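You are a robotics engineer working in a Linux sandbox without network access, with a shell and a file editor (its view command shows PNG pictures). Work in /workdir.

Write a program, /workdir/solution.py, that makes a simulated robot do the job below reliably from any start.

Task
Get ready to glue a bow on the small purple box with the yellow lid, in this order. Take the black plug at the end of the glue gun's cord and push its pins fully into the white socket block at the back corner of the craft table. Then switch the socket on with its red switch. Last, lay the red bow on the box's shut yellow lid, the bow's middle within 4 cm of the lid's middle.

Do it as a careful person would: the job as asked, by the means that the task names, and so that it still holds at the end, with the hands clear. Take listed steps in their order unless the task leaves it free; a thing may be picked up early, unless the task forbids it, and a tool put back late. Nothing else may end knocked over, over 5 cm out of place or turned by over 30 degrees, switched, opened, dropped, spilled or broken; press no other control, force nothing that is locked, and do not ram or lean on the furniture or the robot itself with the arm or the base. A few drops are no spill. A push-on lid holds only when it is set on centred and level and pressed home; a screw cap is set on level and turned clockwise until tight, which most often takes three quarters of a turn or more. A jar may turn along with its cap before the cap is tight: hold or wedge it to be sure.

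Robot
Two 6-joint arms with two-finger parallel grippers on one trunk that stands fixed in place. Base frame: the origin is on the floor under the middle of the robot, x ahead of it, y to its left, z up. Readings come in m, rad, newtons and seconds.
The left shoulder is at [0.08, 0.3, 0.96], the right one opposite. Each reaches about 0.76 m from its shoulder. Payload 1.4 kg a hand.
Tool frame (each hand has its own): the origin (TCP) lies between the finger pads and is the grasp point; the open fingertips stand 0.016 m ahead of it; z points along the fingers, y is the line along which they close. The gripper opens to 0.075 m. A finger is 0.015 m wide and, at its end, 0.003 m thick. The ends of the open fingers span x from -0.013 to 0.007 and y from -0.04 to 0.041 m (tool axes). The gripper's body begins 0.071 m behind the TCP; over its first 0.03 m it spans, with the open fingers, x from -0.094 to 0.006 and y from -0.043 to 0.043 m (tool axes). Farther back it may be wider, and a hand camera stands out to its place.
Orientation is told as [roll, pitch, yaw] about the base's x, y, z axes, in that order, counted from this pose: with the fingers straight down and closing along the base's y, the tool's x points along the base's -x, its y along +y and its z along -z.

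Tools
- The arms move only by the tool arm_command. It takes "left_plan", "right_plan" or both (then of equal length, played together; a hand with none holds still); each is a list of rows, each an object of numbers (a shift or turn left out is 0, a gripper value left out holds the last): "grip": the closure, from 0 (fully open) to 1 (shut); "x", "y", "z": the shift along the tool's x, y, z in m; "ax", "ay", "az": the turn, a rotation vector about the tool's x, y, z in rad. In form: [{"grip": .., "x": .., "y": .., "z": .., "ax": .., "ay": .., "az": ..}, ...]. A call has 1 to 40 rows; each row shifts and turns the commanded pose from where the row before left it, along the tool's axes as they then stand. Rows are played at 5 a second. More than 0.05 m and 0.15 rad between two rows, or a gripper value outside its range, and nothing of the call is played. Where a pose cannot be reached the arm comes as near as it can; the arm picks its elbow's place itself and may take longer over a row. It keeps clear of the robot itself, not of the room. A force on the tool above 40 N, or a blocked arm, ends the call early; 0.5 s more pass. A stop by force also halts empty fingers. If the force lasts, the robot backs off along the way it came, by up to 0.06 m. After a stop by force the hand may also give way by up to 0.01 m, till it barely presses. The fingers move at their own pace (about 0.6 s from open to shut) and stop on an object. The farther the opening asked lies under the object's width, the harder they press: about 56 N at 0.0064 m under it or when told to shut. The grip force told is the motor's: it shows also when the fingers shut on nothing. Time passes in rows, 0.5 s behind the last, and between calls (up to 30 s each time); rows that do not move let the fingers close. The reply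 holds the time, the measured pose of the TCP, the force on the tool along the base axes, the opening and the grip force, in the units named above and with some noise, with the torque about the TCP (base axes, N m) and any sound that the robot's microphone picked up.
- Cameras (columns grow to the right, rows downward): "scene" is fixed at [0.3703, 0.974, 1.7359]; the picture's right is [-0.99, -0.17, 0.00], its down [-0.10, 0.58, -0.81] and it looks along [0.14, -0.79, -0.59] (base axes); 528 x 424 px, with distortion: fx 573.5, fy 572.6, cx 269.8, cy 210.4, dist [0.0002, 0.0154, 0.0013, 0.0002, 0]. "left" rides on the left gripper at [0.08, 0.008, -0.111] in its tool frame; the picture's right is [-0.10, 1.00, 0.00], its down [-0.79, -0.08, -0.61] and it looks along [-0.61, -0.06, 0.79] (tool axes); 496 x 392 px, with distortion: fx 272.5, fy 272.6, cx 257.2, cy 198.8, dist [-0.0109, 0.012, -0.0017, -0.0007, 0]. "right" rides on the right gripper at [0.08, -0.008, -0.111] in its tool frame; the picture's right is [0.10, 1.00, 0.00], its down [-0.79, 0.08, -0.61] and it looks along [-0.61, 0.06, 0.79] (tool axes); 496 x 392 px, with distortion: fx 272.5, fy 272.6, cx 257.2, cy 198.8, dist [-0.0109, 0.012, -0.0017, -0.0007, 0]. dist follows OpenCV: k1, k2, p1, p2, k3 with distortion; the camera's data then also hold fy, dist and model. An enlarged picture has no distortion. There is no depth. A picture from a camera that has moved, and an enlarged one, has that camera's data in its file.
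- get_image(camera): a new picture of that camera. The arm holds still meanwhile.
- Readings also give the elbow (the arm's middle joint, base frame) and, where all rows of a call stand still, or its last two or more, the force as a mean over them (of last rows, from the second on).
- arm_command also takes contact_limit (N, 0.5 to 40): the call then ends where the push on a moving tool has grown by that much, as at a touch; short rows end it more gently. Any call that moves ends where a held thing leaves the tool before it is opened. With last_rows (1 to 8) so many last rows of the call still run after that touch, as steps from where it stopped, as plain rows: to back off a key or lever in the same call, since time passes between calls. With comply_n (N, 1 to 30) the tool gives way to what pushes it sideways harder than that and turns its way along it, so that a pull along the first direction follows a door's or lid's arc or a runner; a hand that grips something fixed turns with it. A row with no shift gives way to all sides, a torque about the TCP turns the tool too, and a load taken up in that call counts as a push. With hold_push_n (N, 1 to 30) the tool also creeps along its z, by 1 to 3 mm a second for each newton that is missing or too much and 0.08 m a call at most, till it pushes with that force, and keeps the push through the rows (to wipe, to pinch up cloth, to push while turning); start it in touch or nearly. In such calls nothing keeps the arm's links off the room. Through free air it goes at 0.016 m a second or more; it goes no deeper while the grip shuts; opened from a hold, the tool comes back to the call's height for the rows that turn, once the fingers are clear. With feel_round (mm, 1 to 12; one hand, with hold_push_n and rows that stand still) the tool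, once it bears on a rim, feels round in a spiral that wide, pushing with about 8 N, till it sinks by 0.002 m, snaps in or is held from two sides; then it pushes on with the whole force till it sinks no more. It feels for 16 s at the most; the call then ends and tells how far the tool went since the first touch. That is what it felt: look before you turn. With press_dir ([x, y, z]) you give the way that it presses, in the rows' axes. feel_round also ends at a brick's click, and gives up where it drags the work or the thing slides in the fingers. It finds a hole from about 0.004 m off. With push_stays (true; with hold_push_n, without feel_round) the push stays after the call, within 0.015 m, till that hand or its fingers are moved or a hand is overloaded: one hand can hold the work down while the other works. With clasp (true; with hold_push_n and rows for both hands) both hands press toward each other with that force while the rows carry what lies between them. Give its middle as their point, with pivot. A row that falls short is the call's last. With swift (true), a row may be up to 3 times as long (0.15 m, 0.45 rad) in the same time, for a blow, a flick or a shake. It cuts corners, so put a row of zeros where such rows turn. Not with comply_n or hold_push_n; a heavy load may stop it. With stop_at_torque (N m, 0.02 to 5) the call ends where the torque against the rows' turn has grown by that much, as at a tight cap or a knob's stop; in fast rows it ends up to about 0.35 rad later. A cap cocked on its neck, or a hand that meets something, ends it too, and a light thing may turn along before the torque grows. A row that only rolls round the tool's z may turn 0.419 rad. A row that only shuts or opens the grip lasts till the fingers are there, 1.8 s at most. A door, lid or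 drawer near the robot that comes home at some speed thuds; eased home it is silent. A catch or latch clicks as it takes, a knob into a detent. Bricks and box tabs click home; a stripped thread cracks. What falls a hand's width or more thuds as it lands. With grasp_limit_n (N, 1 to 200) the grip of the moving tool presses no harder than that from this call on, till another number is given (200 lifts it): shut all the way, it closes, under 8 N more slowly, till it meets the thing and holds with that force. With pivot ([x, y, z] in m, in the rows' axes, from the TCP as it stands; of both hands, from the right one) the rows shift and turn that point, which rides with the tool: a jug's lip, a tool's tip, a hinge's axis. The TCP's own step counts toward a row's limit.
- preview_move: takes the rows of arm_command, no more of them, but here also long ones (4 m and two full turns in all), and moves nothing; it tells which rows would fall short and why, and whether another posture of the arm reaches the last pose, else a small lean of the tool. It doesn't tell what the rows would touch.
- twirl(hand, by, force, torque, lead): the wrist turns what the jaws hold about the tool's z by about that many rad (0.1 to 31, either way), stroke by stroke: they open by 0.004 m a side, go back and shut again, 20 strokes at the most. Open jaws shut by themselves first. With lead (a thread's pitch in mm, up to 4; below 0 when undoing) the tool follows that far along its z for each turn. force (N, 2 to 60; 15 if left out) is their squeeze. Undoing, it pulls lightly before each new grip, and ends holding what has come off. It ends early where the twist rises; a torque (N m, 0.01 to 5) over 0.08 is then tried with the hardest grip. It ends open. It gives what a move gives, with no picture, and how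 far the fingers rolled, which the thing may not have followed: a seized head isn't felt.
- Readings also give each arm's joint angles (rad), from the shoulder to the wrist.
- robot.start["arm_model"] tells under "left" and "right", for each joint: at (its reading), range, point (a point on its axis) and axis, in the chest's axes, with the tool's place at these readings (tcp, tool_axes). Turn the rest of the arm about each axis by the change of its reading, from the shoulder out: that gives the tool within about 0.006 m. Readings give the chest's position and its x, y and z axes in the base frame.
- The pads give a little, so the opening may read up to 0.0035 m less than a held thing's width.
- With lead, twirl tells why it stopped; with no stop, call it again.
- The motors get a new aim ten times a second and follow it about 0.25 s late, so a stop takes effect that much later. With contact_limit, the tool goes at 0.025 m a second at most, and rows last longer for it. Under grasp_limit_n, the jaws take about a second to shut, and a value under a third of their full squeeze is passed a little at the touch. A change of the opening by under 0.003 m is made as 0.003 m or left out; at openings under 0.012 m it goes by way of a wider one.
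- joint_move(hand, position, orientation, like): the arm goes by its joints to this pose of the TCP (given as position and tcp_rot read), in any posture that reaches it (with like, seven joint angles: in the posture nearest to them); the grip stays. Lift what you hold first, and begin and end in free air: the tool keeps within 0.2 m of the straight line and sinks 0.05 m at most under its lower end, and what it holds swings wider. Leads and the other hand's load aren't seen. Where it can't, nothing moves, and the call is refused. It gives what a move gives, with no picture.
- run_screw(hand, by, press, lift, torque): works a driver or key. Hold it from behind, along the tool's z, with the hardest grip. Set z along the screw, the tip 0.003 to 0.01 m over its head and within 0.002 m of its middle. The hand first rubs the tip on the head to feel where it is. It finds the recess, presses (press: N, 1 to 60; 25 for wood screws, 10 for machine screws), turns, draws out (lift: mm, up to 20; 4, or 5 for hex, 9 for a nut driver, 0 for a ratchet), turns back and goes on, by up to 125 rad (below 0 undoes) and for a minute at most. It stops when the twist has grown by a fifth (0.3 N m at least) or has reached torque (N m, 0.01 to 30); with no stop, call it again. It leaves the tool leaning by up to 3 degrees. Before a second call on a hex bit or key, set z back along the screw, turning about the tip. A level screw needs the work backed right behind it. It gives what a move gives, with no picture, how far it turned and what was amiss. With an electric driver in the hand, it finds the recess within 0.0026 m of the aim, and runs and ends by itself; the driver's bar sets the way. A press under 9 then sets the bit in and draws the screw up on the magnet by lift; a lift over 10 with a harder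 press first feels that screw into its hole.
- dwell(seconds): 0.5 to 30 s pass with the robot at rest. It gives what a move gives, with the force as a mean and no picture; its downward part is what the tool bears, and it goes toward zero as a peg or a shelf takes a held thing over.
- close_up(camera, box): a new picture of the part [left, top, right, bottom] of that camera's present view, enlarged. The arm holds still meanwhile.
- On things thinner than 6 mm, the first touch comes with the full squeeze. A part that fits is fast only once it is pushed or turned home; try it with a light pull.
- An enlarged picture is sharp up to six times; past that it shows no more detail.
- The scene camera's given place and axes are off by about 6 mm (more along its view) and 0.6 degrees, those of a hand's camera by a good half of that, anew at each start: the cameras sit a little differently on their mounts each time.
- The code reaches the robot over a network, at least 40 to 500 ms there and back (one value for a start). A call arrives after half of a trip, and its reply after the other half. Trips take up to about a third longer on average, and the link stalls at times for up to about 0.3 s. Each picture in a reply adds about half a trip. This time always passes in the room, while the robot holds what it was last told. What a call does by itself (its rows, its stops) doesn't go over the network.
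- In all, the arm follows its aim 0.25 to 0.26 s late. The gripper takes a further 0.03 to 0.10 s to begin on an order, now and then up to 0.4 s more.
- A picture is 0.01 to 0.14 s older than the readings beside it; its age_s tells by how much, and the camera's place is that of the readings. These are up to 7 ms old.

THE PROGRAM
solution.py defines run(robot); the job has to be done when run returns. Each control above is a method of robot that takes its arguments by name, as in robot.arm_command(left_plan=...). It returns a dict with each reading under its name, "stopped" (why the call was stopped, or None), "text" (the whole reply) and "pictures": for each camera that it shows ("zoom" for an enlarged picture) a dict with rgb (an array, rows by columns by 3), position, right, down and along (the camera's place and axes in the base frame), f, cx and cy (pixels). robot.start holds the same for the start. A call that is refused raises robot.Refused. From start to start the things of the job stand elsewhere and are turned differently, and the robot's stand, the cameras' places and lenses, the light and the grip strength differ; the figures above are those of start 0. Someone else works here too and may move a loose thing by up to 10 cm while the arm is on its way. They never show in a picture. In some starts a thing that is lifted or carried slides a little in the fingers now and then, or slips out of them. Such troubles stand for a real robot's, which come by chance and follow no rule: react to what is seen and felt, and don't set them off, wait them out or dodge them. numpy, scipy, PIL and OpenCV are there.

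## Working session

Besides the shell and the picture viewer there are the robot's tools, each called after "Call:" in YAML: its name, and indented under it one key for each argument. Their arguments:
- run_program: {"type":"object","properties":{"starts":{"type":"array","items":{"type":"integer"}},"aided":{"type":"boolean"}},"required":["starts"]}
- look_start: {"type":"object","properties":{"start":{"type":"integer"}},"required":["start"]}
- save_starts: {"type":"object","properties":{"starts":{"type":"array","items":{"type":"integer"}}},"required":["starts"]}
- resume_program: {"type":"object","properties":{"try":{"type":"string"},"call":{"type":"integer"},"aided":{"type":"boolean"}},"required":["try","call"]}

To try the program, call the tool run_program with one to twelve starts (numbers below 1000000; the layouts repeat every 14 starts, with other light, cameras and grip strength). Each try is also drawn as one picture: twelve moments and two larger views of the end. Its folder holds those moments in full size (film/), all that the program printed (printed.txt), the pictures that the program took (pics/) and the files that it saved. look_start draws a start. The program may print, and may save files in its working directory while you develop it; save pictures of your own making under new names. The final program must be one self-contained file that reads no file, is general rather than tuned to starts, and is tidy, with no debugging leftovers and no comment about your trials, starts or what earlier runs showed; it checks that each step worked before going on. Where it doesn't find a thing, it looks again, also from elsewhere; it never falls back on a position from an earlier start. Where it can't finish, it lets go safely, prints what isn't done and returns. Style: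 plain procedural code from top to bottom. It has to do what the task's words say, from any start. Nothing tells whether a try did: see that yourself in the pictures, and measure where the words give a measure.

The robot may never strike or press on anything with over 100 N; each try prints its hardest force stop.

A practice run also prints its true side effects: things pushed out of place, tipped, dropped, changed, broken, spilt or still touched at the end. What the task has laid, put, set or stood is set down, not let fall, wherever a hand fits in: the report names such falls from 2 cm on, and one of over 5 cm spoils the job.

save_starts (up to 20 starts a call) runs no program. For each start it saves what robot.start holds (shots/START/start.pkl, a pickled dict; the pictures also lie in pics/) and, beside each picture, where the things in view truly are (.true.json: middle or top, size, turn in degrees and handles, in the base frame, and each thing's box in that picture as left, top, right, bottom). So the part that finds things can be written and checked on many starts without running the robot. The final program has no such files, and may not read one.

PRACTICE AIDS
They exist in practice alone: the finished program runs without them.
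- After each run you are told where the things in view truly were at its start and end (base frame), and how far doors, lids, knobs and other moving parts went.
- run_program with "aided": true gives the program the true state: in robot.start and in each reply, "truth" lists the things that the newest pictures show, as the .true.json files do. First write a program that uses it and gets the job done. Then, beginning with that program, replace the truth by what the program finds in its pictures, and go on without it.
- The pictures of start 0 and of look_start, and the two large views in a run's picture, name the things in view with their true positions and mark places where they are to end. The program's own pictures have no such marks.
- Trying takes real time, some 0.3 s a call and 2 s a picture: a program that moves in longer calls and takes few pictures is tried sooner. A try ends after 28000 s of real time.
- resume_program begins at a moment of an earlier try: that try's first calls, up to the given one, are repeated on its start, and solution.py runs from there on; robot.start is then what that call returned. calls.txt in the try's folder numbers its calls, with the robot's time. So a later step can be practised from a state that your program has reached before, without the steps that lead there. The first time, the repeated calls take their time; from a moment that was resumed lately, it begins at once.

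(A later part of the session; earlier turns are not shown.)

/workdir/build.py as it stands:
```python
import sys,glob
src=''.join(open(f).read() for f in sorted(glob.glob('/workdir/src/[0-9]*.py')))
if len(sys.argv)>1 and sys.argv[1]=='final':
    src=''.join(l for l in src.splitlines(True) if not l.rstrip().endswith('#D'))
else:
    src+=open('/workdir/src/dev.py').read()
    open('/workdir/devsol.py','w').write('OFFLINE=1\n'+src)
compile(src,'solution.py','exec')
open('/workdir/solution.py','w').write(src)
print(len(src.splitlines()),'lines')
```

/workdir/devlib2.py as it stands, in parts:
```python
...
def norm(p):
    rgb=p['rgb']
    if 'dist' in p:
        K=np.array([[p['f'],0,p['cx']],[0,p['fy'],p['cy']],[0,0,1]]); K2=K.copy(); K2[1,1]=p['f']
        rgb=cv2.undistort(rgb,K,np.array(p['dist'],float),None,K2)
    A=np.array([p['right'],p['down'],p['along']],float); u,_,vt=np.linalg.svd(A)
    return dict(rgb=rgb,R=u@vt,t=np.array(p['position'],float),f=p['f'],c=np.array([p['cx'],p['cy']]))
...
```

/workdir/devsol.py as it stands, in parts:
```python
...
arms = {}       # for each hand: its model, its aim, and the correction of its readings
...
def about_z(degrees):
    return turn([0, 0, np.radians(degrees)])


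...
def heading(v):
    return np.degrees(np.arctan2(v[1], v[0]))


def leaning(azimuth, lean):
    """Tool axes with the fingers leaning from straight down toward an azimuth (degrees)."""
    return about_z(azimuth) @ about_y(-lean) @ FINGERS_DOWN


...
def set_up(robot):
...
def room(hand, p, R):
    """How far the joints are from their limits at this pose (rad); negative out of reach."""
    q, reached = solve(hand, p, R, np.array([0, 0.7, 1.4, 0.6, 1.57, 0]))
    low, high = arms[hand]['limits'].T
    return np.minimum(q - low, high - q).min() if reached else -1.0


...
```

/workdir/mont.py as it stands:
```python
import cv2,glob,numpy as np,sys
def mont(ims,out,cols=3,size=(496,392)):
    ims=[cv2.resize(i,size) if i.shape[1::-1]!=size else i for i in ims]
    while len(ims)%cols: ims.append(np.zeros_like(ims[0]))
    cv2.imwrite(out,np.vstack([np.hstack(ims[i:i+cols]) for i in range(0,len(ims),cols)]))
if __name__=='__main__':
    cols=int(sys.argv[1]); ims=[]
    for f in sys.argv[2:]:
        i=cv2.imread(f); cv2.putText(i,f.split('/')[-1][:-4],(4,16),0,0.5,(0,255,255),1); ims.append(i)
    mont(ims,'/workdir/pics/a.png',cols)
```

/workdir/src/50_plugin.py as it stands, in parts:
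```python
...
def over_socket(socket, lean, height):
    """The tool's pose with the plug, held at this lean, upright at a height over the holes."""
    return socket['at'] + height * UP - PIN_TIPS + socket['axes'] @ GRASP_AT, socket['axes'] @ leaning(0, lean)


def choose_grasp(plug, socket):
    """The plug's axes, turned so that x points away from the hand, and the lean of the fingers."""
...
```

View /workdir/pics/a.png

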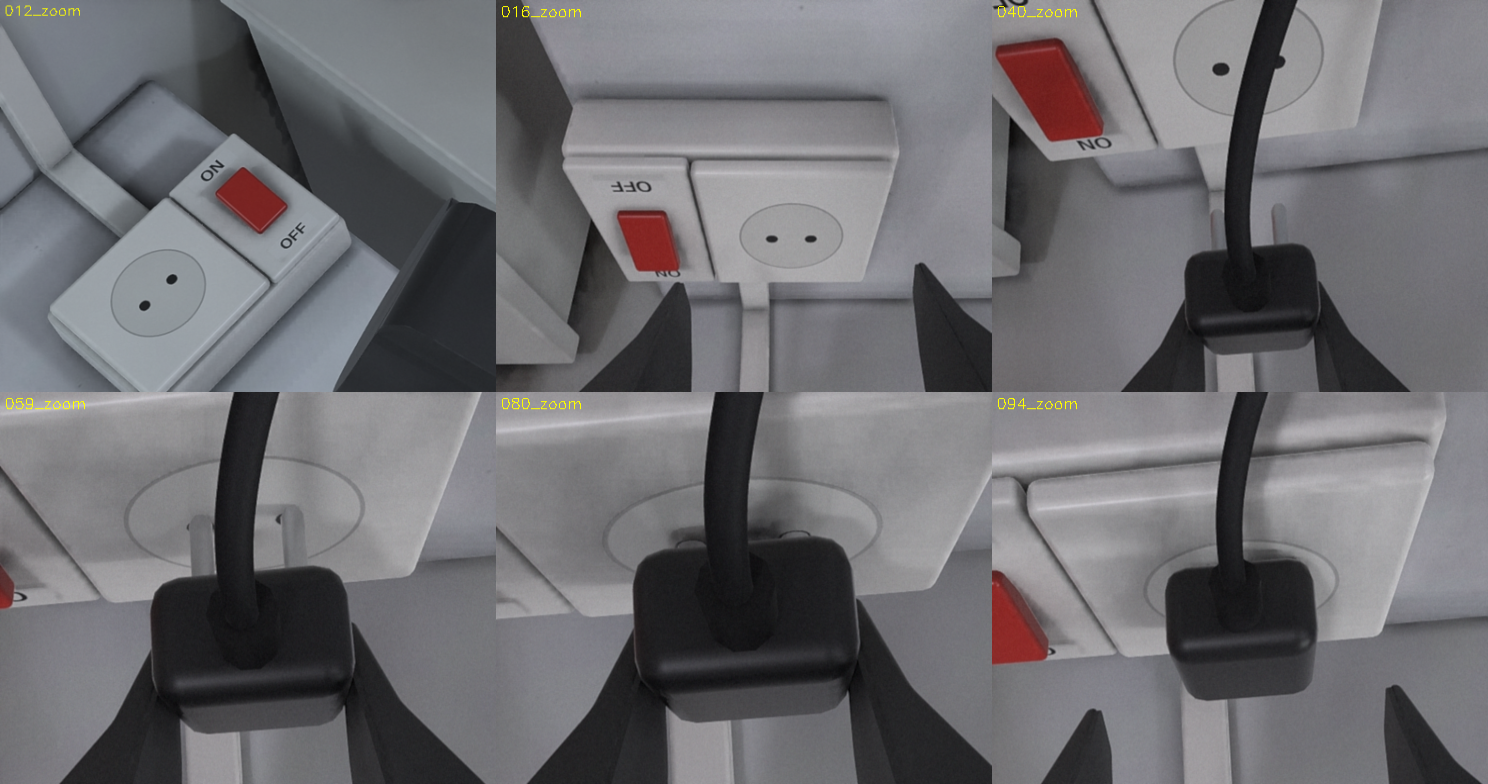

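View /workdir/runs/010_start14/film.png

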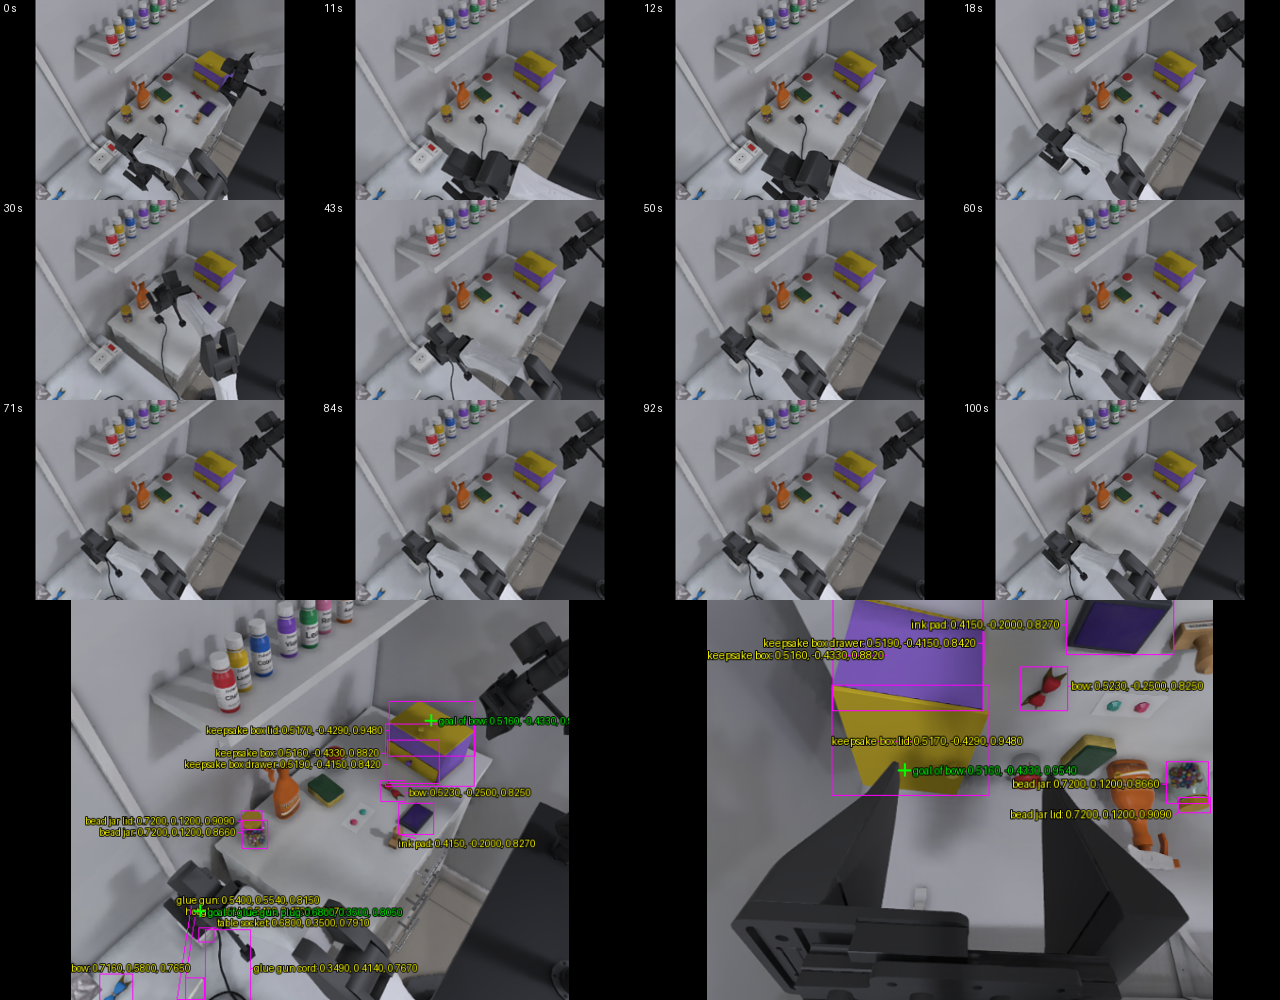

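```bash
cd /workdir && cat body.py feas.py tab.py | head -150; python3 tab.py 2>/dev/null | head -30
```

```text
def run(robot):
    r=note(robot.dwell(seconds=0.5)); K=np.array([0.68,0.35,0.802]); h='left'
    setup(MODEL); sync(robot,h)
    def rep(tag):
        pp,RR=cur(h); print(tag,'err',np.round((pp-p)*1000,1),np.round(np.degrees(lg(RR@R.T)),1),'lag',np.round((AIM[h]-joints(h))*1000),'F',S['left_force'],S['left_ft_torque'])
    def truth():
        tzoom(robot,K+[0,0,0.02],0.04,'in'); t=S['T']['glue gun plug']; print('   TRUE',t['centre'],t['yaw'],t['tilt'],t['foot_top_z']); return np.array(t['centre'])
    p,R=cur(h); c=truth(); p=p+np.array([0.68,0.35,0.83])-c
    for i in range(5): nudge(robot,h,p,R); rep('hover')
    c=truth(); p=cur(h)[0]+np.array([0.68,0.35,0.83])-c
    for i in range(3): nudge(robot,h,p,R); rep('hover')
    for k in range(9):
        p=p-[0,0,0.003]
        nudge(robot,h,p,R); rep(f'down {k}')
        if k%2==0: truth()
    for F in [4,7,10,13,16,20,24,28,10,0]:
        q=joints(h); pp,RR=cur(h); pt=np.r_[p[:2],pp[2]-0.001]; qd,_=ik(h,pt,R,q)
        Jm=fk(h,qd)[2]
        play(robot,h,qd+Jm.T@[0,0,-F,0,0,0]/STIFF,3); r=cmd(robot,h,[{}]*4); rep(f'push {F}'); print('   mean',r.get('left_mean force'),'mine',np.round(-wrench(h),2),'z',r['left_position'][2]); truth()
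    r=cmd(robot,h,[{'grip':0.2}]); truth()
    pp,RR=cur(h); play(robot,h,ik(h,pp+[-0.03,0,0.06],RR,joints(h))[0],4); truth()
    out=[]; q0=AIM[h].copy()
    for j,(st,n) in enumerate([(0.0015,8),(0.005,8),(0.005,8),(0.004,8),(0.003,6)]):
        for k in [1]*n+[-1]*2*n+[1]*n:
            q=AIM[h].copy(); q[j]+=k*st; play(robot,h,q); out.append((j,q,joints(h)))
    pickle.dump(out,open('id.pkl','wb'))
from devlib import *
exec(open('ctl.py').read())
import json
setup(pickle.load(open('shots/0/start.pkl','rb'))['arm_model'])
def ok(h,p,az,t):
    q,o=ik(h,np.array(p),pose(az,t),np.array([0,0.7,1.4,0.6,1.57,0])); lim=ARM[h]['lim'].copy(); lim[2,0]=0.45
    return np.min(np.minimum(q-lim[:,0],lim[:,1]-q)) if o else -9
for s in range(14):
    T={}
    for c in ['scene','left','right']:
        for t in json.load(open(f'shots/{s}/pics/000_{c}.true.json'))['things']: T.setdefault(t['name'],t)
    P=T['glue gun plug']; sx=T['table socket']['centre'][0]
    for az in [(P['yaw']+90+180)%360-180,(P['yaw']-90+180)%360-180]:
        m=[ok('left',np.array(P['centre'])+[0,0,0.016],az,t) for t in (0,10,20,30,35,40,45,50)]
        if max(m)>0: print(s,'plug sx',sx,'az',az,'toward' if abs((az-P['yaw']-90+180)%360-180)<1 else 'away  ',' '.join(f'{x:5.2f}' if x>0 else '  -  ' for x in m))
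    B=T['bow']
    for az in [B['yaw'],(B['yaw']+360)%360-180]:
        m=[ok('right',np.array(B['centre'])+[0,0,0.012],az,t) for t in (0,10,20,30,35,40,45,50)]
        if max(m)>0: print(s,'                                                                              bow az',az,' '.join(f'{x:5.2f}' if x>0 else '  -  ' for x in m))
import json,pickle,numpy as np,cv2
for s in range(20):
    T={}
    for c in ['scene','left','right']:
        for t in json.load(open(f'shots/{s}/pics/000_{c}.true.json'))['things']: T.setdefault(t['name'],t)
    d=pickle.load(open(f'shots/{s}/start.pkl','rb'))
    p=d['pictures']['scene']
    print('==',s,'cam',p['position'],p['along'],p['f'],p['rgb'].shape, d['pictures']['left']['f'],d['pictures']['left']['rgb'].shape,d['left_position'],d['right_position'],d['chest position'])
    for n in ['glue gun plug','table socket','socket switch','bow','keepsake box','keepsake box lid','glue gun']:
        t=T.get(n)
        if t: print('  ',n,t['centre'],t.get('size'),t.get('yaw'),t.get('tilt'),t.get('axis'),t.get('now'),t.get('handles'))
    t=T.get('glue gun cord')
    if t: print('   cord',t['corners'])
    print('   ',[(n,T[n]['centre']) for n in T if n not in ['glue gun plug','table socket','socket switch','bow','keepsake box','keepsake box lid','glue gun','glue gun cord','keepsake box drawer','glue gun trigger','hot glue stick']])
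== 0 cam [0.3703 0.974  1.7359] [ 0.1356 -0.7947 -0.5917] 573.5 (424, 528, 3) 272.5 (392, 496, 3) [0.3986, 0.3004, 0.8856] [0.3027, -0.3017, 0.8846] [-0.0001, 0.0001, 0.9599]
   glue gun plug [0.576, 0.032, 0.841] [0.036, 0.04, 0.043] -101.0 1 None None None
   table socket [0.68, 0.35, 0.791] [0.084, 0.084, 0.022] -90.0 0 None None None
   socket switch [0.68, 0.282, 0.803] None None None [0.0, 1.0, 0.0] -11.0 None
   bow [0.523, -0.25, 0.825] [0.078, 0.026, 0.011] 162.0 0 None None None
   keepsake box [0.516, -0.433, 0.882] [0.2, 0.14, 0.125] 171.0 0 None None None
   keepsake box lid [0.517, -0.429, 0.948] None None None [0.99, -0.15, 0.0] -0.0 [[0.524, -0.379, 0.967]]
   glue gun [0.54, 0.554, 0.815] [0.164, 0.077, 0.112] 90.0 0 None None None
   cord [[0.547, 0.038, 0.853], [0.54, 0.472, 0.767], [0.135, 0.471, 0.762], [0.127, 0.322, 0.763]]
    [('ink pad', [0.415, -0.2, 0.827]), ('rubber stamp', [0.42, -0.1, 0.851]), ('top craft chest drawer', [0.502, -0.18, 0.697]), ('stick-on gem', [0.545, -0.13, 0.825]), ('backing card', [0.545, -0.107, 0.82])]
== 1 cam [0.6364 0.5517 1.6905] [-0.2409 -0.5565 -0.7952] 353.4 (424, 528, 3) 272.5 (392, 496, 3) [0.3977, 0.2975, 0.8846] [0.3034, -0.2986, 0.8841] [-0.0001, 0.0001, 0.96]
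   glue gun plug [0.454, 0.136, 0.841] [0.036, 0.04, 0.043] -95.0 3 None None None
   table socket [0.68, 0.35, 0.791] [0.084, 0.084, 0.022] -90.0 0 None None None
   socket switch [0.68, 0.282, 0.803] None None None [0.0, 1.0, 0.0] -11.0 None
   bow [0.556, -0.231, 0.825] [0.078, 0.026, 0.011] -18.0 0 None None None
   keepsake box [0.54, -0.414, 0.882] [0.2, 0.14, 0.125] -71.0 0 None None None
   keepsake box lid [0.536, -0.415, 0.948] None None None [-0.33, 0.95, 0.0] -0.0 [[0.488, -0.432, 0.967]]
   glue gun [0.54, 0.554, 0.815] [0.164, 0.077, 0.112] 90.0 0 None None None
   cord [[0.54, 0.472, 0.767], [0.093, 0.493, 0.762], [0.046, 0.378, 0.763], [0.424, 0.138, 0.854]]
    [('ink pad', [0.415, -0.2, 0.827]), ('rubber stamp', [0.42, -0.1, 0.851]), ('top craft chest drawer', [0.502, -0.18, 0.697]), ('stick-on gem', [0.545, -0.13, 0.825]), ('backing card', [0.545, -0.107, 0.82])]
== 2 cam [0.217  0.2936 2.2372] [ 0.1739 -0.2565 -0.9508] 565.6 (424, 528, 3) 272.5 (392, 496, 3) [0.3983, 0.3004, 0.887] [0.3888, -0.2208, 0.8857] [0.0001, -0.0002, 0.96]
   glue gun plug [0.391, 0.03, 0.841] [0.036, 0.04, 0.043] -28.0 3 None None None
   table socket [0.63, 0.35, 0.791] [0.084, 0.084, 0.022] -90.0 0 None None None
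   socket switch [0.63, 0.282, 0.803] None None None [0.0, 1.0, 0.0] -11.0 None
   bow [0.501, -0.23, 0.825] [0.078, 0.026, 0.011] -4.0 0 None None None
   keepsake box [0.444, -0.415, 0.882] [0.2, 0.14, 0.125] 17.0 0 None None None
   keepsake box lid [0.445, -0.419, 0.948] None None None [-0.95, -0.3, 0.0] -0.0 [[0.46, -0.468, 0.967]]
   glue gun [0.49, 0.554, 0.815] [0.164, 0.077, 0.112] 90.0 0 None None None
   cord [[0.49, 0.472, 0.767], [0.08, 0.503, 0.763], [0.079, 0.268, 0.763], [0.365, -0.015, 0.852]]
    [('ink pad', [0.365, -0.2, 0.827]), ('rubber stamp', [0.37, -0.1, 0.851]), ('stick-on gem', [0.495, -0.13, 0.825]), ('backing card', [0.495, -0.107, 0.82]), ('top craft chest drawer', [0.452, -0.18, 0.697]), ('sponge', [0.62, -0.12, 0.836])]
```

```bash
cd /workdir && python3 - <<'E'
import cv2,numpy as np
from mont import mont
ims=[cv2.imread(f'shots/{i}/pics/000_scene.png') for i in (2,4,7,8,10,13)]
mont(ims,'pics/a.png',3,(528,424))
E
```

```text
(no output)
```

View /workdir/pics/a.png

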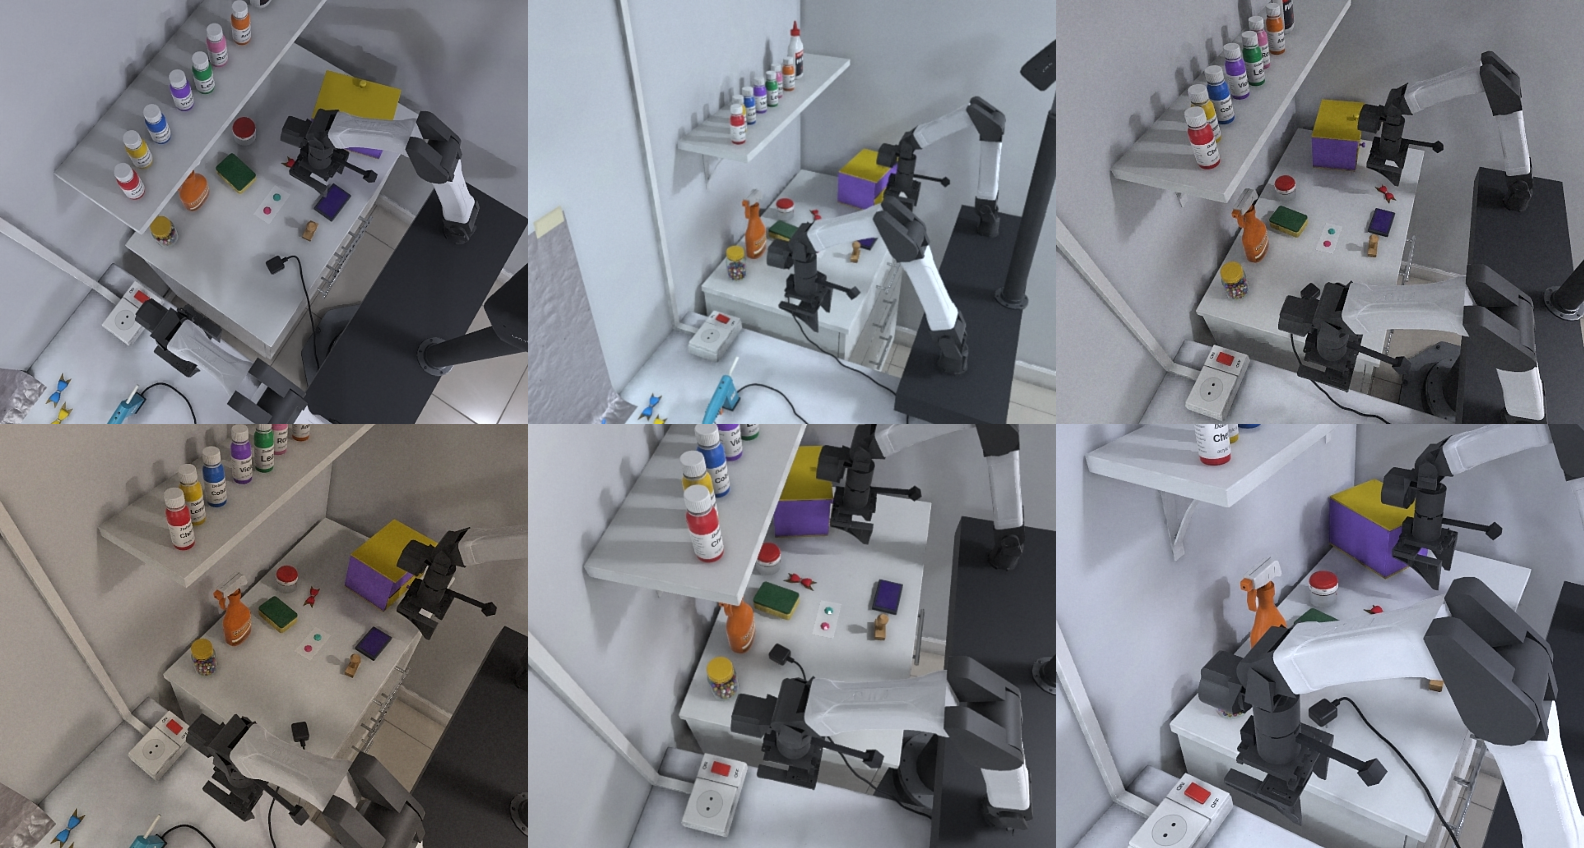

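```bash
cd /workdir && cat > offl.py <<'E'
import json,pickle,numpy as np,cv2,sys
sys.path.insert(0,'/workdir')
import devsol as D
class Fake:
    class Refused(Exception): pass
    n=0
    def __init__(s,start): s.start=start
def load(s):
    d=pickle.load(open(f'/workdir/shots/{s}/start.pkl','rb')); D.set_up(Fake(d)); return d
def things(s):
    T={}
    for c in ['scene','left','right']:
        for t in json.load(open(f'/workdir/shots/{s}/pics/000_{c}.true.json'))['things']:
            if t['name']=='bow' and t['centre'][1]>0.3: continue
            T.setdefault(t['name'],t)
    return T
E
python3 build.py; python3 - <<'E'
from offl import *
A={}
for s in range(20):
    T=things(s); sx,sy=T['table socket']['centre'][:2]
    for n,t in T.items():
        if 'size' in t and n not in ('bow','glue gun plug','keepsake box'): A.setdefault(n,(np.round(np.array(t['centre'])-[sx,sy,0],3).tolist(),t['size'],t['yaw'],t['foot_top_z']))
for n,v in A.items(): print(n,v)
load(0)
for s in range(14):
    T=things(s); B=T['bow']; X=T['keepsake box']; sx,sy=T['table socket']['centre'][:2]
    c=np.array(B['centre']); Rb=D.about_z(X['yaw']); rel=Rb.T@(c-X['centre'])
    print('==',s,'s',sx,sy,'bow',B['centre'][:2],B['yaw'],'box',X['centre'][:2],X['yaw'],'gap',np.round(np.linalg.norm(np.maximum(np.abs(rel[:2])-[.1,.07],0)),3))
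    for az in [B['yaw'],(B['yaw']+360)%360-180]:
        m=[D.room('right',c+[0,0,0.012],D.leaning(az,t)) for t in (-40,-30,-20,-10,0,10,20,30,40,50)]
        if max(m)>0: print('   az %5.0f'%az,' '.join(f'{x:5.2f}' if x>0 else '  -  ' for x in m))
    p=np.r_[X['centre'][:2],0.97]; az=D.heading(p-[0.08,-0.3,0])
    print('   place   ',' '.join(f'{x:5.2f}' if x>0 else '  -  ' for x in [D.room('right',p,D.leaning(az,t)) for t in (-40,-30,-20,-10,0,10,20,30,40,50)]))
print(D.arms['right']['limits'], D.arms['right']['points'], D.arms['right']['tcp'])
E
```

```text
884 lines
table socket ([0.0, 0.0, 0.791], [0.084, 0.084, 0.022], -90.0, [0.78, 0.802])
ink pad ([-0.265, -0.55, 0.827], [0.09, 0.06, 0.014], -93.0, [0.82, 0.834])
rubber stamp ([-0.26, -0.45, 0.851], [0.05, 0.026, 0.062], -82.0, [0.82, 0.882])
glue gun ([-0.14, 0.204, 0.815], [0.164, 0.077, 0.112], 90.0, [0.759, 0.872])
stick-on gem ([-0.135, -0.48, 0.825], [0.022, 0.022, 0.007], -90.0, [0.821, 0.828])
backing card ([-0.135, -0.457, 0.82], [0.1, 0.05, 0.001], -90.0, [0.82, 0.821])
kitchen timer ([0.04, -0.58, 0.837], [0.062, 0.062, 0.034], -90.0, [0.82, 0.854])
bead jar ([0.04, -0.23, 0.866], [0.06, 0.06, 0.093], -90.0, [0.82, 0.913])
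bead jar lid ([0.04, -0.23, 0.909], [0.051, 0.051, 0.015], -90.0, [0.901, 0.916])
== 0 s 0.68 0.35 bow [0.523, -0.25] 162.0 box [0.516, -0.433] 171.0 gap 0.112
   az   -18   -     -     -     -    0.18  0.53  0.82  1.10  1.11  0.93
   place      -     -     -     -     -     -    0.33  0.67  0.97  1.17
== 1 s 0.68 0.35 bow [0.556, -0.231] -18.0 box [0.54, -0.414] -71.0 gap 0.068
   az   -18   -     -     -     -     -    0.33  0.70  1.01  1.17  1.08
   place      -     -     -     -     -     -    0.25  0.62  0.95  1.26
== 2 s 0.63 0.35 bow [0.501, -0.23] -4.0 box [0.444, -0.415] 17.0 gap 0.091
   az    -4   -     -     -     -    0.28  0.60  0.90  1.19  0.98  0.79
   place      -     -     -     -     -    0.24  0.51  0.77  1.03  0.87
== 3 s 0.63 0.35 bow [0.426, -0.208] 95.0 box [0.38, -0.451] 125.0 gap 0.129
   az    95  0.27  0.39  0.48  0.55  0.60  0.64  0.57  0.49   -    0.29
   az   -85  0.63  0.64  0.56  0.48  0.41  0.33  0.24  0.14  0.01   -  
   place      -     -     -     -    0.09  0.32  0.55  0.78  0.91  0.72
== 4 s 0.68 0.4 bow [0.621, -0.223] -55.0 box [0.499, -0.423] -98.0 gap 0.117
   az   -55   -     -     -     -     -     -     -     -    0.17  0.42
   az   125  0.15  0.14  0.12   -     -     -     -     -     -     -  
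   place      -     -     -     -     -    0.02  0.39  0.70  1.00  1.09
== 5 s 0.63 0.35 bow [0.51, -0.214] 48.0 box [0.438, -0.476] -108.0 gap 0.171
   az    48   -     -     -     -    0.26  0.54  0.78  1.02  1.04  0.91
   place      -     -     -     -     -    0.19  0.48  0.75  1.02  0.93
== 6 s 0.58 0.35 bow [0.397, -0.238] 121.0 box [0.412, -0.444] 170.0 gap 0.13
   az   121  0.53  0.45  0.37  0.30  0.21  0.12  0.02   -     -     -  
   az   -59  0.18  0.33  0.45  0.56  0.66  0.74  0.78  0.71  0.64   -  
   place      -     -     -     -    0.02  0.28  0.53  0.78  1.00  0.80
== 7 s 0.68 0.4 bow [0.426, -0.27] -45.0 box [0.624, -0.43] -82.0 gap 0.135
   az   -45   -    0.03  0.23  0.41  0.58  0.74  0.90  0.96  0.84  0.74
   az   135  0.02  0.00   -     -     -     -     -     -     -     -  
   place      -     -     -     -     -     -     -     -    0.41  0.82
== 8 s 0.68 0.35 bow [0.636, -0.24] -74.0 box [0.502, -0.421] -98.0 gap 0.105
   place      -     -     -     -     -     -    0.39  0.70  0.99  1.10
== 9 s 0.63 0.35 bow [0.479, -0.18] -8.0 box [0.471, -0.418] -15.0 gap 0.162
   az    -8   -     -     -     -    0.34  0.63  0.89  1.16  0.97  0.79
   place      -     -     -     -     -    0.16  0.46  0.74  1.02  0.97
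== 10 s 0.58 0.4 bow [0.53, -0.151] -10.0 box [0.589, -0.394] -74.0 gap 0.15
   az   -10   -     -     -     -     -    0.40  0.72  1.01  1.15  1.05
   place      -     -     -     -     -     -     -    0.33  0.78  1.08
== 11 s 0.63 0.35 bow [0.537, -0.234] -78.0 box [0.501, -0.416] 112.0 gap 0.064
   az   -78   -    0.08  0.18  0.25  0.30  0.32  0.33  0.31  0.27  0.18
   az   102  0.23  0.29  0.32  0.34  0.33  0.30  0.25  0.17  0.05   -  
   place      -     -     -     -     -    0.02  0.39  0.70  1.00  1.09
== 12 s 0.63 0.35 bow [0.525, -0.239] 102.0 box [0.493, -0.4] 5.0 gap 0.088
   az   102  0.30  0.35  0.38  0.39  0.38  0.35  0.30  0.22  0.11   -  
   az   -78  0.01  0.15  0.24  0.31  0.35  0.38  0.38  0.37  0.33  0.24
   place      -     -     -     -     -    0.09  0.42  0.72  1.01  1.04
== 13 s 0.58 0.4 bow [0.484, -0.186] -20.0 box [0.592, -0.417] -24.0 gap 0.134
   az   -20   -     -     -    0.04  0.35  0.60  0.84  1.08  1.05  0.89
   place      -     -     -     -     -     -     -    0.23  0.72  1.04
[[-2.5431  2.9794]
 [-1.4959  2.0195]
 [ 0.45    3.0143]
 [-1.4959  1.4959]
 [ 0.0749  3.0667]
 [-2.0195  2.0195]] [[ 0.0599 -0.2999  0.919 ]
 [ 0.0799 -0.3     0.9599]
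 [ 0.1168 -0.3001  1.2213]
 [ 0.3496 -0.301   1.1241]
 [ 0.3882 -0.3012  1.0496]
 [ 0.3483 -0.3012  1.0148]] [ 0.3027 -0.3017  0.8844]
```

```bash
cd /workdir && cat >> offl.py <<'E'
def spheres(gap):
    S=[(0.08,0,-0.111,0.03),(0.04,0,-0.125,0.015),(-0.045,0,-0.14,0.04),(-0.07,0,-0.21,0.06)]
    for s in (1,-1): S+=[(-0.03,s*(gap/2+0.03),-0.07,0.025),(-0.01,s*(gap/2+0.012),-0.025,0.015),(-0.07,s*0.025,-0.086,0.03)]
    return np.array(S)
def obstacles(T):
    sx,sy=T['table socket']['centre'][:2]; X=T['keepsake box']
    return {'stamp':([sx-.26,sy-.45,.851],[.05,.026,.062],-82),'ink':([sx-.265,sy-.55,.827],[.09,.06,.014],-93),'timer':([sx+.04,sy-.58,.837],[.062,.062,.034],0),
     'jar':([sx+.04,sy-.23,.868],[.06,.06,.096],0),'spray':([sx+.04,sy-.35,.932],[.07,.09,.225],0),'sponge':([sx-.01,sy-.47,.836],[.1,.07,.032],0),'box':(np.r_[X['centre'][:2],.886],[.2,.14,.131],X['yaw']),
     'shelf':([sx+.06,0,1.27],[.2,1.5,.03],0),'wall':([sx+.16+.5,0,1],[1,3,3],0)}
def clear(T,p,R,gap):
    S=spheres(gap); c=p+S[:,:3]@R.T; out=[]
    for n,(at,size,yaw) in obstacles(T).items():
        d=np.linalg.norm(np.maximum(np.abs((c-at)@D.about_z(yaw))-np.array(size)/2,0),axis=1)-S[:,3]
        out.append((round(d.min(),3),n,int(d.argmin())))
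    return min(out)
E
python3 - <<'E'
from offl import *
load(0)
for s in range(14):
    T=things(s); P=T['glue gun plug']; sx,sy=T['table socket']['centre'][:2]
    c=np.r_[P['centre'][:2],0.851]; sock=dict(at=np.array([sx,sy,.802]),axes=np.eye(3))
    print('==',s,'s',sx,sy,'plug',P['centre'][:2],P['yaw'],'   socket room',[round(D.room('left',*D.over_socket(sock,t,0.03)),2) for t in (20,25,30,36,42,48)])
    for flip,az in enumerate([(P['yaw']+90+180)%360-180,(P['yaw']-90+180)%360-180]):
        row=[]
        for t in (10,20,30,36,42,48):
            p,R=c+D.about_z(az)@D.GRASP_AT,D.leaning(az,t); m=D.room('left',p,R)
            row.append('%4.2f %s'%(m,'%.3f %-6s%d'%clear(T,p,R,0.075)) if m>0 else ' '*18)
        if any(r.strip() for r in row): print('  ','away' if flip else 'near','%5.0f'%az,' | '.join(row))
    ax,lean=D.choose_grasp((c,D.about_z(P['yaw']+90)),sock); print('   choice',round(D.heading(ax[:,0])),lean)
E
```

```text
== 0 s 0.68 0.35 plug [0.576, 0.032] -101.0    socket room [-1.0, -1.0, -1.0, np.float64(0.12), np.float64(0.5), np.float64(0.73)]
   near   -11                    |                    | 0.36 0.062 spray 6 | 0.63 0.074 spray 6 | 0.84 0.085 spray 6 | 1.00 0.090 sponge8
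   choice -11 42
== 1 s 0.68 0.35 plug [0.454, 0.136] -95.0    socket room [-1.0, -1.0, -1.0, np.float64(0.12), np.float64(0.5), np.float64(0.73)]
   near    -5 0.60 0.128 stamp 7 | 0.86 0.128 stamp 7 | 1.12 0.128 stamp 7 | 0.99 0.128 stamp 7 | 0.88 0.128 stamp 7 | 0.77 0.129 stamp 7
   choice -5 42
== 2 s 0.63 0.35 plug [0.391, 0.03] -28.0    socket room [-1.0, np.float64(0.15), np.float64(0.47), np.float64(0.72), np.float64(0.92), np.float64(1.08)]
   near    62 0.27 0.045 stamp 0 | 0.19 0.027 stamp 0 | 0.10 0.011 stamp 0 | 0.03 0.004 stamp 0 |                    |                   
   away  -118 0.46 0.059 stamp 6 | 0.49 0.076 stamp 6 | 0.51 0.091 stamp 5 | 0.50 0.094 stamp 5 | 0.45 0.097 stamp 5 | 0.39 0.099 stamp 5
   choice -118 36
== 3 s 0.63 0.35 plug [0.435, 0.149] -28.0    socket room [-1.0, np.float64(0.15), np.float64(0.47), np.float64(0.72), np.float64(0.92), np.float64(1.08)]
   near    62 0.50 0.116 jar   7 | 0.50 0.100 stamp 0 | 0.43 0.083 stamp 0 | 0.37 0.075 stamp 0 | 0.31 0.071 stamp 0 | 0.24 0.068 stamp 0
   away  -118                    | 0.28 0.121 jar   4 | 0.19 0.115 jar   4 | 0.12 0.111 jar   4 | 0.05 0.107 jar   4 |                   
   choice 62 36
== 4 s 0.68 0.4 plug [0.479, 0.118] 74.0    socket room [-1.0, -1.0, -1.0, -1.0, np.float64(0.41), np.float64(0.66)]
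   away   -16 0.52 0.074 stamp 7 | 0.82 0.073 stamp 7 | 1.11 0.073 stamp 7 | 1.11 0.073 stamp 7 | 0.99 0.073 stamp 7 | 0.87 0.073 stamp 7
   choice -16 45
== 5 s 0.63 0.35 plug [0.445, 0.138] 163.0    socket room [-1.0, np.float64(0.15), np.float64(0.47), np.float64(0.72), np.float64(0.92), np.float64(1.08)]
   near  -107 0.47 0.110 jar   4 | 0.47 0.107 jar   4 | 0.43 0.103 jar   4 | 0.38 0.100 jar   4 | 0.32 0.098 jar   4 | 0.25 0.095 jar   4
   away    73 0.37 0.103 jar   7 | 0.29 0.086 stamp 0 | 0.20 0.067 stamp 0 | 0.13 0.059 stamp 0 | 0.06 0.053 stamp 0 |                   
   choice -107 36
== 6 s 0.58 0.35 plug [0.431, 0.054] -124.0    socket room [np.float64(0.53), np.float64(0.73), np.float64(0.9), np.float64(1.07), np.float64(1.23), np.float64(1.2)]
   near   -34 0.55 0.069 spray 6 | 0.85 0.084 stamp 7 | 1.14 0.084 stamp 7 | 1.05 0.083 stamp 7 | 0.93 0.083 stamp 7 | 0.81 0.083 stamp 7
   choice -34 36
== 7 s 0.68 0.4 plug [0.535, 0.14] 154.0    socket room [-1.0, -1.0, -1.0, -1.0, np.float64(0.41), np.float64(0.66)]
   near  -116 0.09 0.070 spray 4 |                    |                    |                    |                    |                   
   away    64 0.14 0.063 spray 7 | 0.17 0.065 stamp 0 | 0.18 0.045 stamp 0 | 0.18 0.036 stamp 0 | 0.16 0.030 stamp 0 | 0.12 0.027 stamp 0
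   choice 64 45
== 8 s 0.68 0.35 plug [0.424, 0.13] -133.0    socket room [-1.0, -1.0, -1.0, np.float64(0.12), np.float64(0.5), np.float64(0.73)]
   near   -43 0.66 0.134 stamp 7 | 0.91 0.144 stamp 7 | 1.00 0.154 stamp 7 | 0.88 0.160 stamp 7 | 0.77 0.165 stamp 7 | 0.66 0.169 stamp 8
   choice -43 42
== 9 s 0.63 0.35 plug [0.425, 0.114] 54.0    socket room [-1.0, np.float64(0.15), np.float64(0.47), np.float64(0.72), np.float64(0.92), np.float64(1.08)]
   away   -36 0.65 0.111 stamp 7 | 0.91 0.119 stamp 7 | 1.02 0.126 stamp 7 | 0.90 0.130 stamp 7 | 0.78 0.134 stamp 7 | 0.67 0.138 stamp 7
   choice -36 36
== 10 s 0.58 0.4 plug [0.523, 0.078] -108.0    socket room [np.float64(0.44), np.float64(0.66), np.float64(0.84), np.float64(1.02), np.float64(1.17), np.float64(1.25)]
   near   -18 0.08 -0.022 spray 6 | 0.65 -0.006 spray 6 | 0.98 0.012 spray 6 | 1.15 0.024 spray 6 | 1.27 0.035 spray 6 | 1.14 0.046 spray 6
   choice -18 36
== 11 s 0.63 0.35 plug [0.537, 0.111] 43.0    socket room [-1.0, np.float64(0.15), np.float64(0.47), np.float64(0.72), np.float64(0.92), np.float64(1.08)]
   away   -47 0.08 0.023 jar   4 | 0.60 0.033 jar   4 | 0.91 0.043 jar   4 | 1.08 0.049 jar   4 | 1.15 0.056 jar   4 | 1.10 0.062 jar   4
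   choice -47 36
== 12 s 0.63 0.35 plug [0.49, 0.012] -162.0    socket room [-1.0, np.float64(0.15), np.float64(0.47), np.float64(0.72), np.float64(0.92), np.float64(1.08)]
   near   -72                    | 0.51 0.056 spray 4 | 0.80 0.060 spray 4 | 0.96 0.063 spray 4 | 1.01 0.066 spray 4 | 0.93 0.070 spray 4
   choice -72 36
== 13 s 0.58 0.4 plug [0.462, 0.134] -22.0    socket room [np.float64(0.44), np.float64(0.66), np.float64(0.84), np.float64(1.02), np.float64(1.17), np.float64(1.25)]
   near    68 0.40 0.036 spray 7 | 0.37 0.037 spray 7 | 0.31 0.041 spray 7 | 0.25 0.044 spray 7 | 0.19 0.046 spray 7 | 0.11 0.049 spray 7
   away  -112 0.40 0.040 spray 4 | 0.38 0.037 spray 4 | 0.33 0.036 spray 4 | 0.27 0.036 jar   4 | 0.21 0.032 jar   4 | 0.13 0.028 jar   4
   choice 68 36
```

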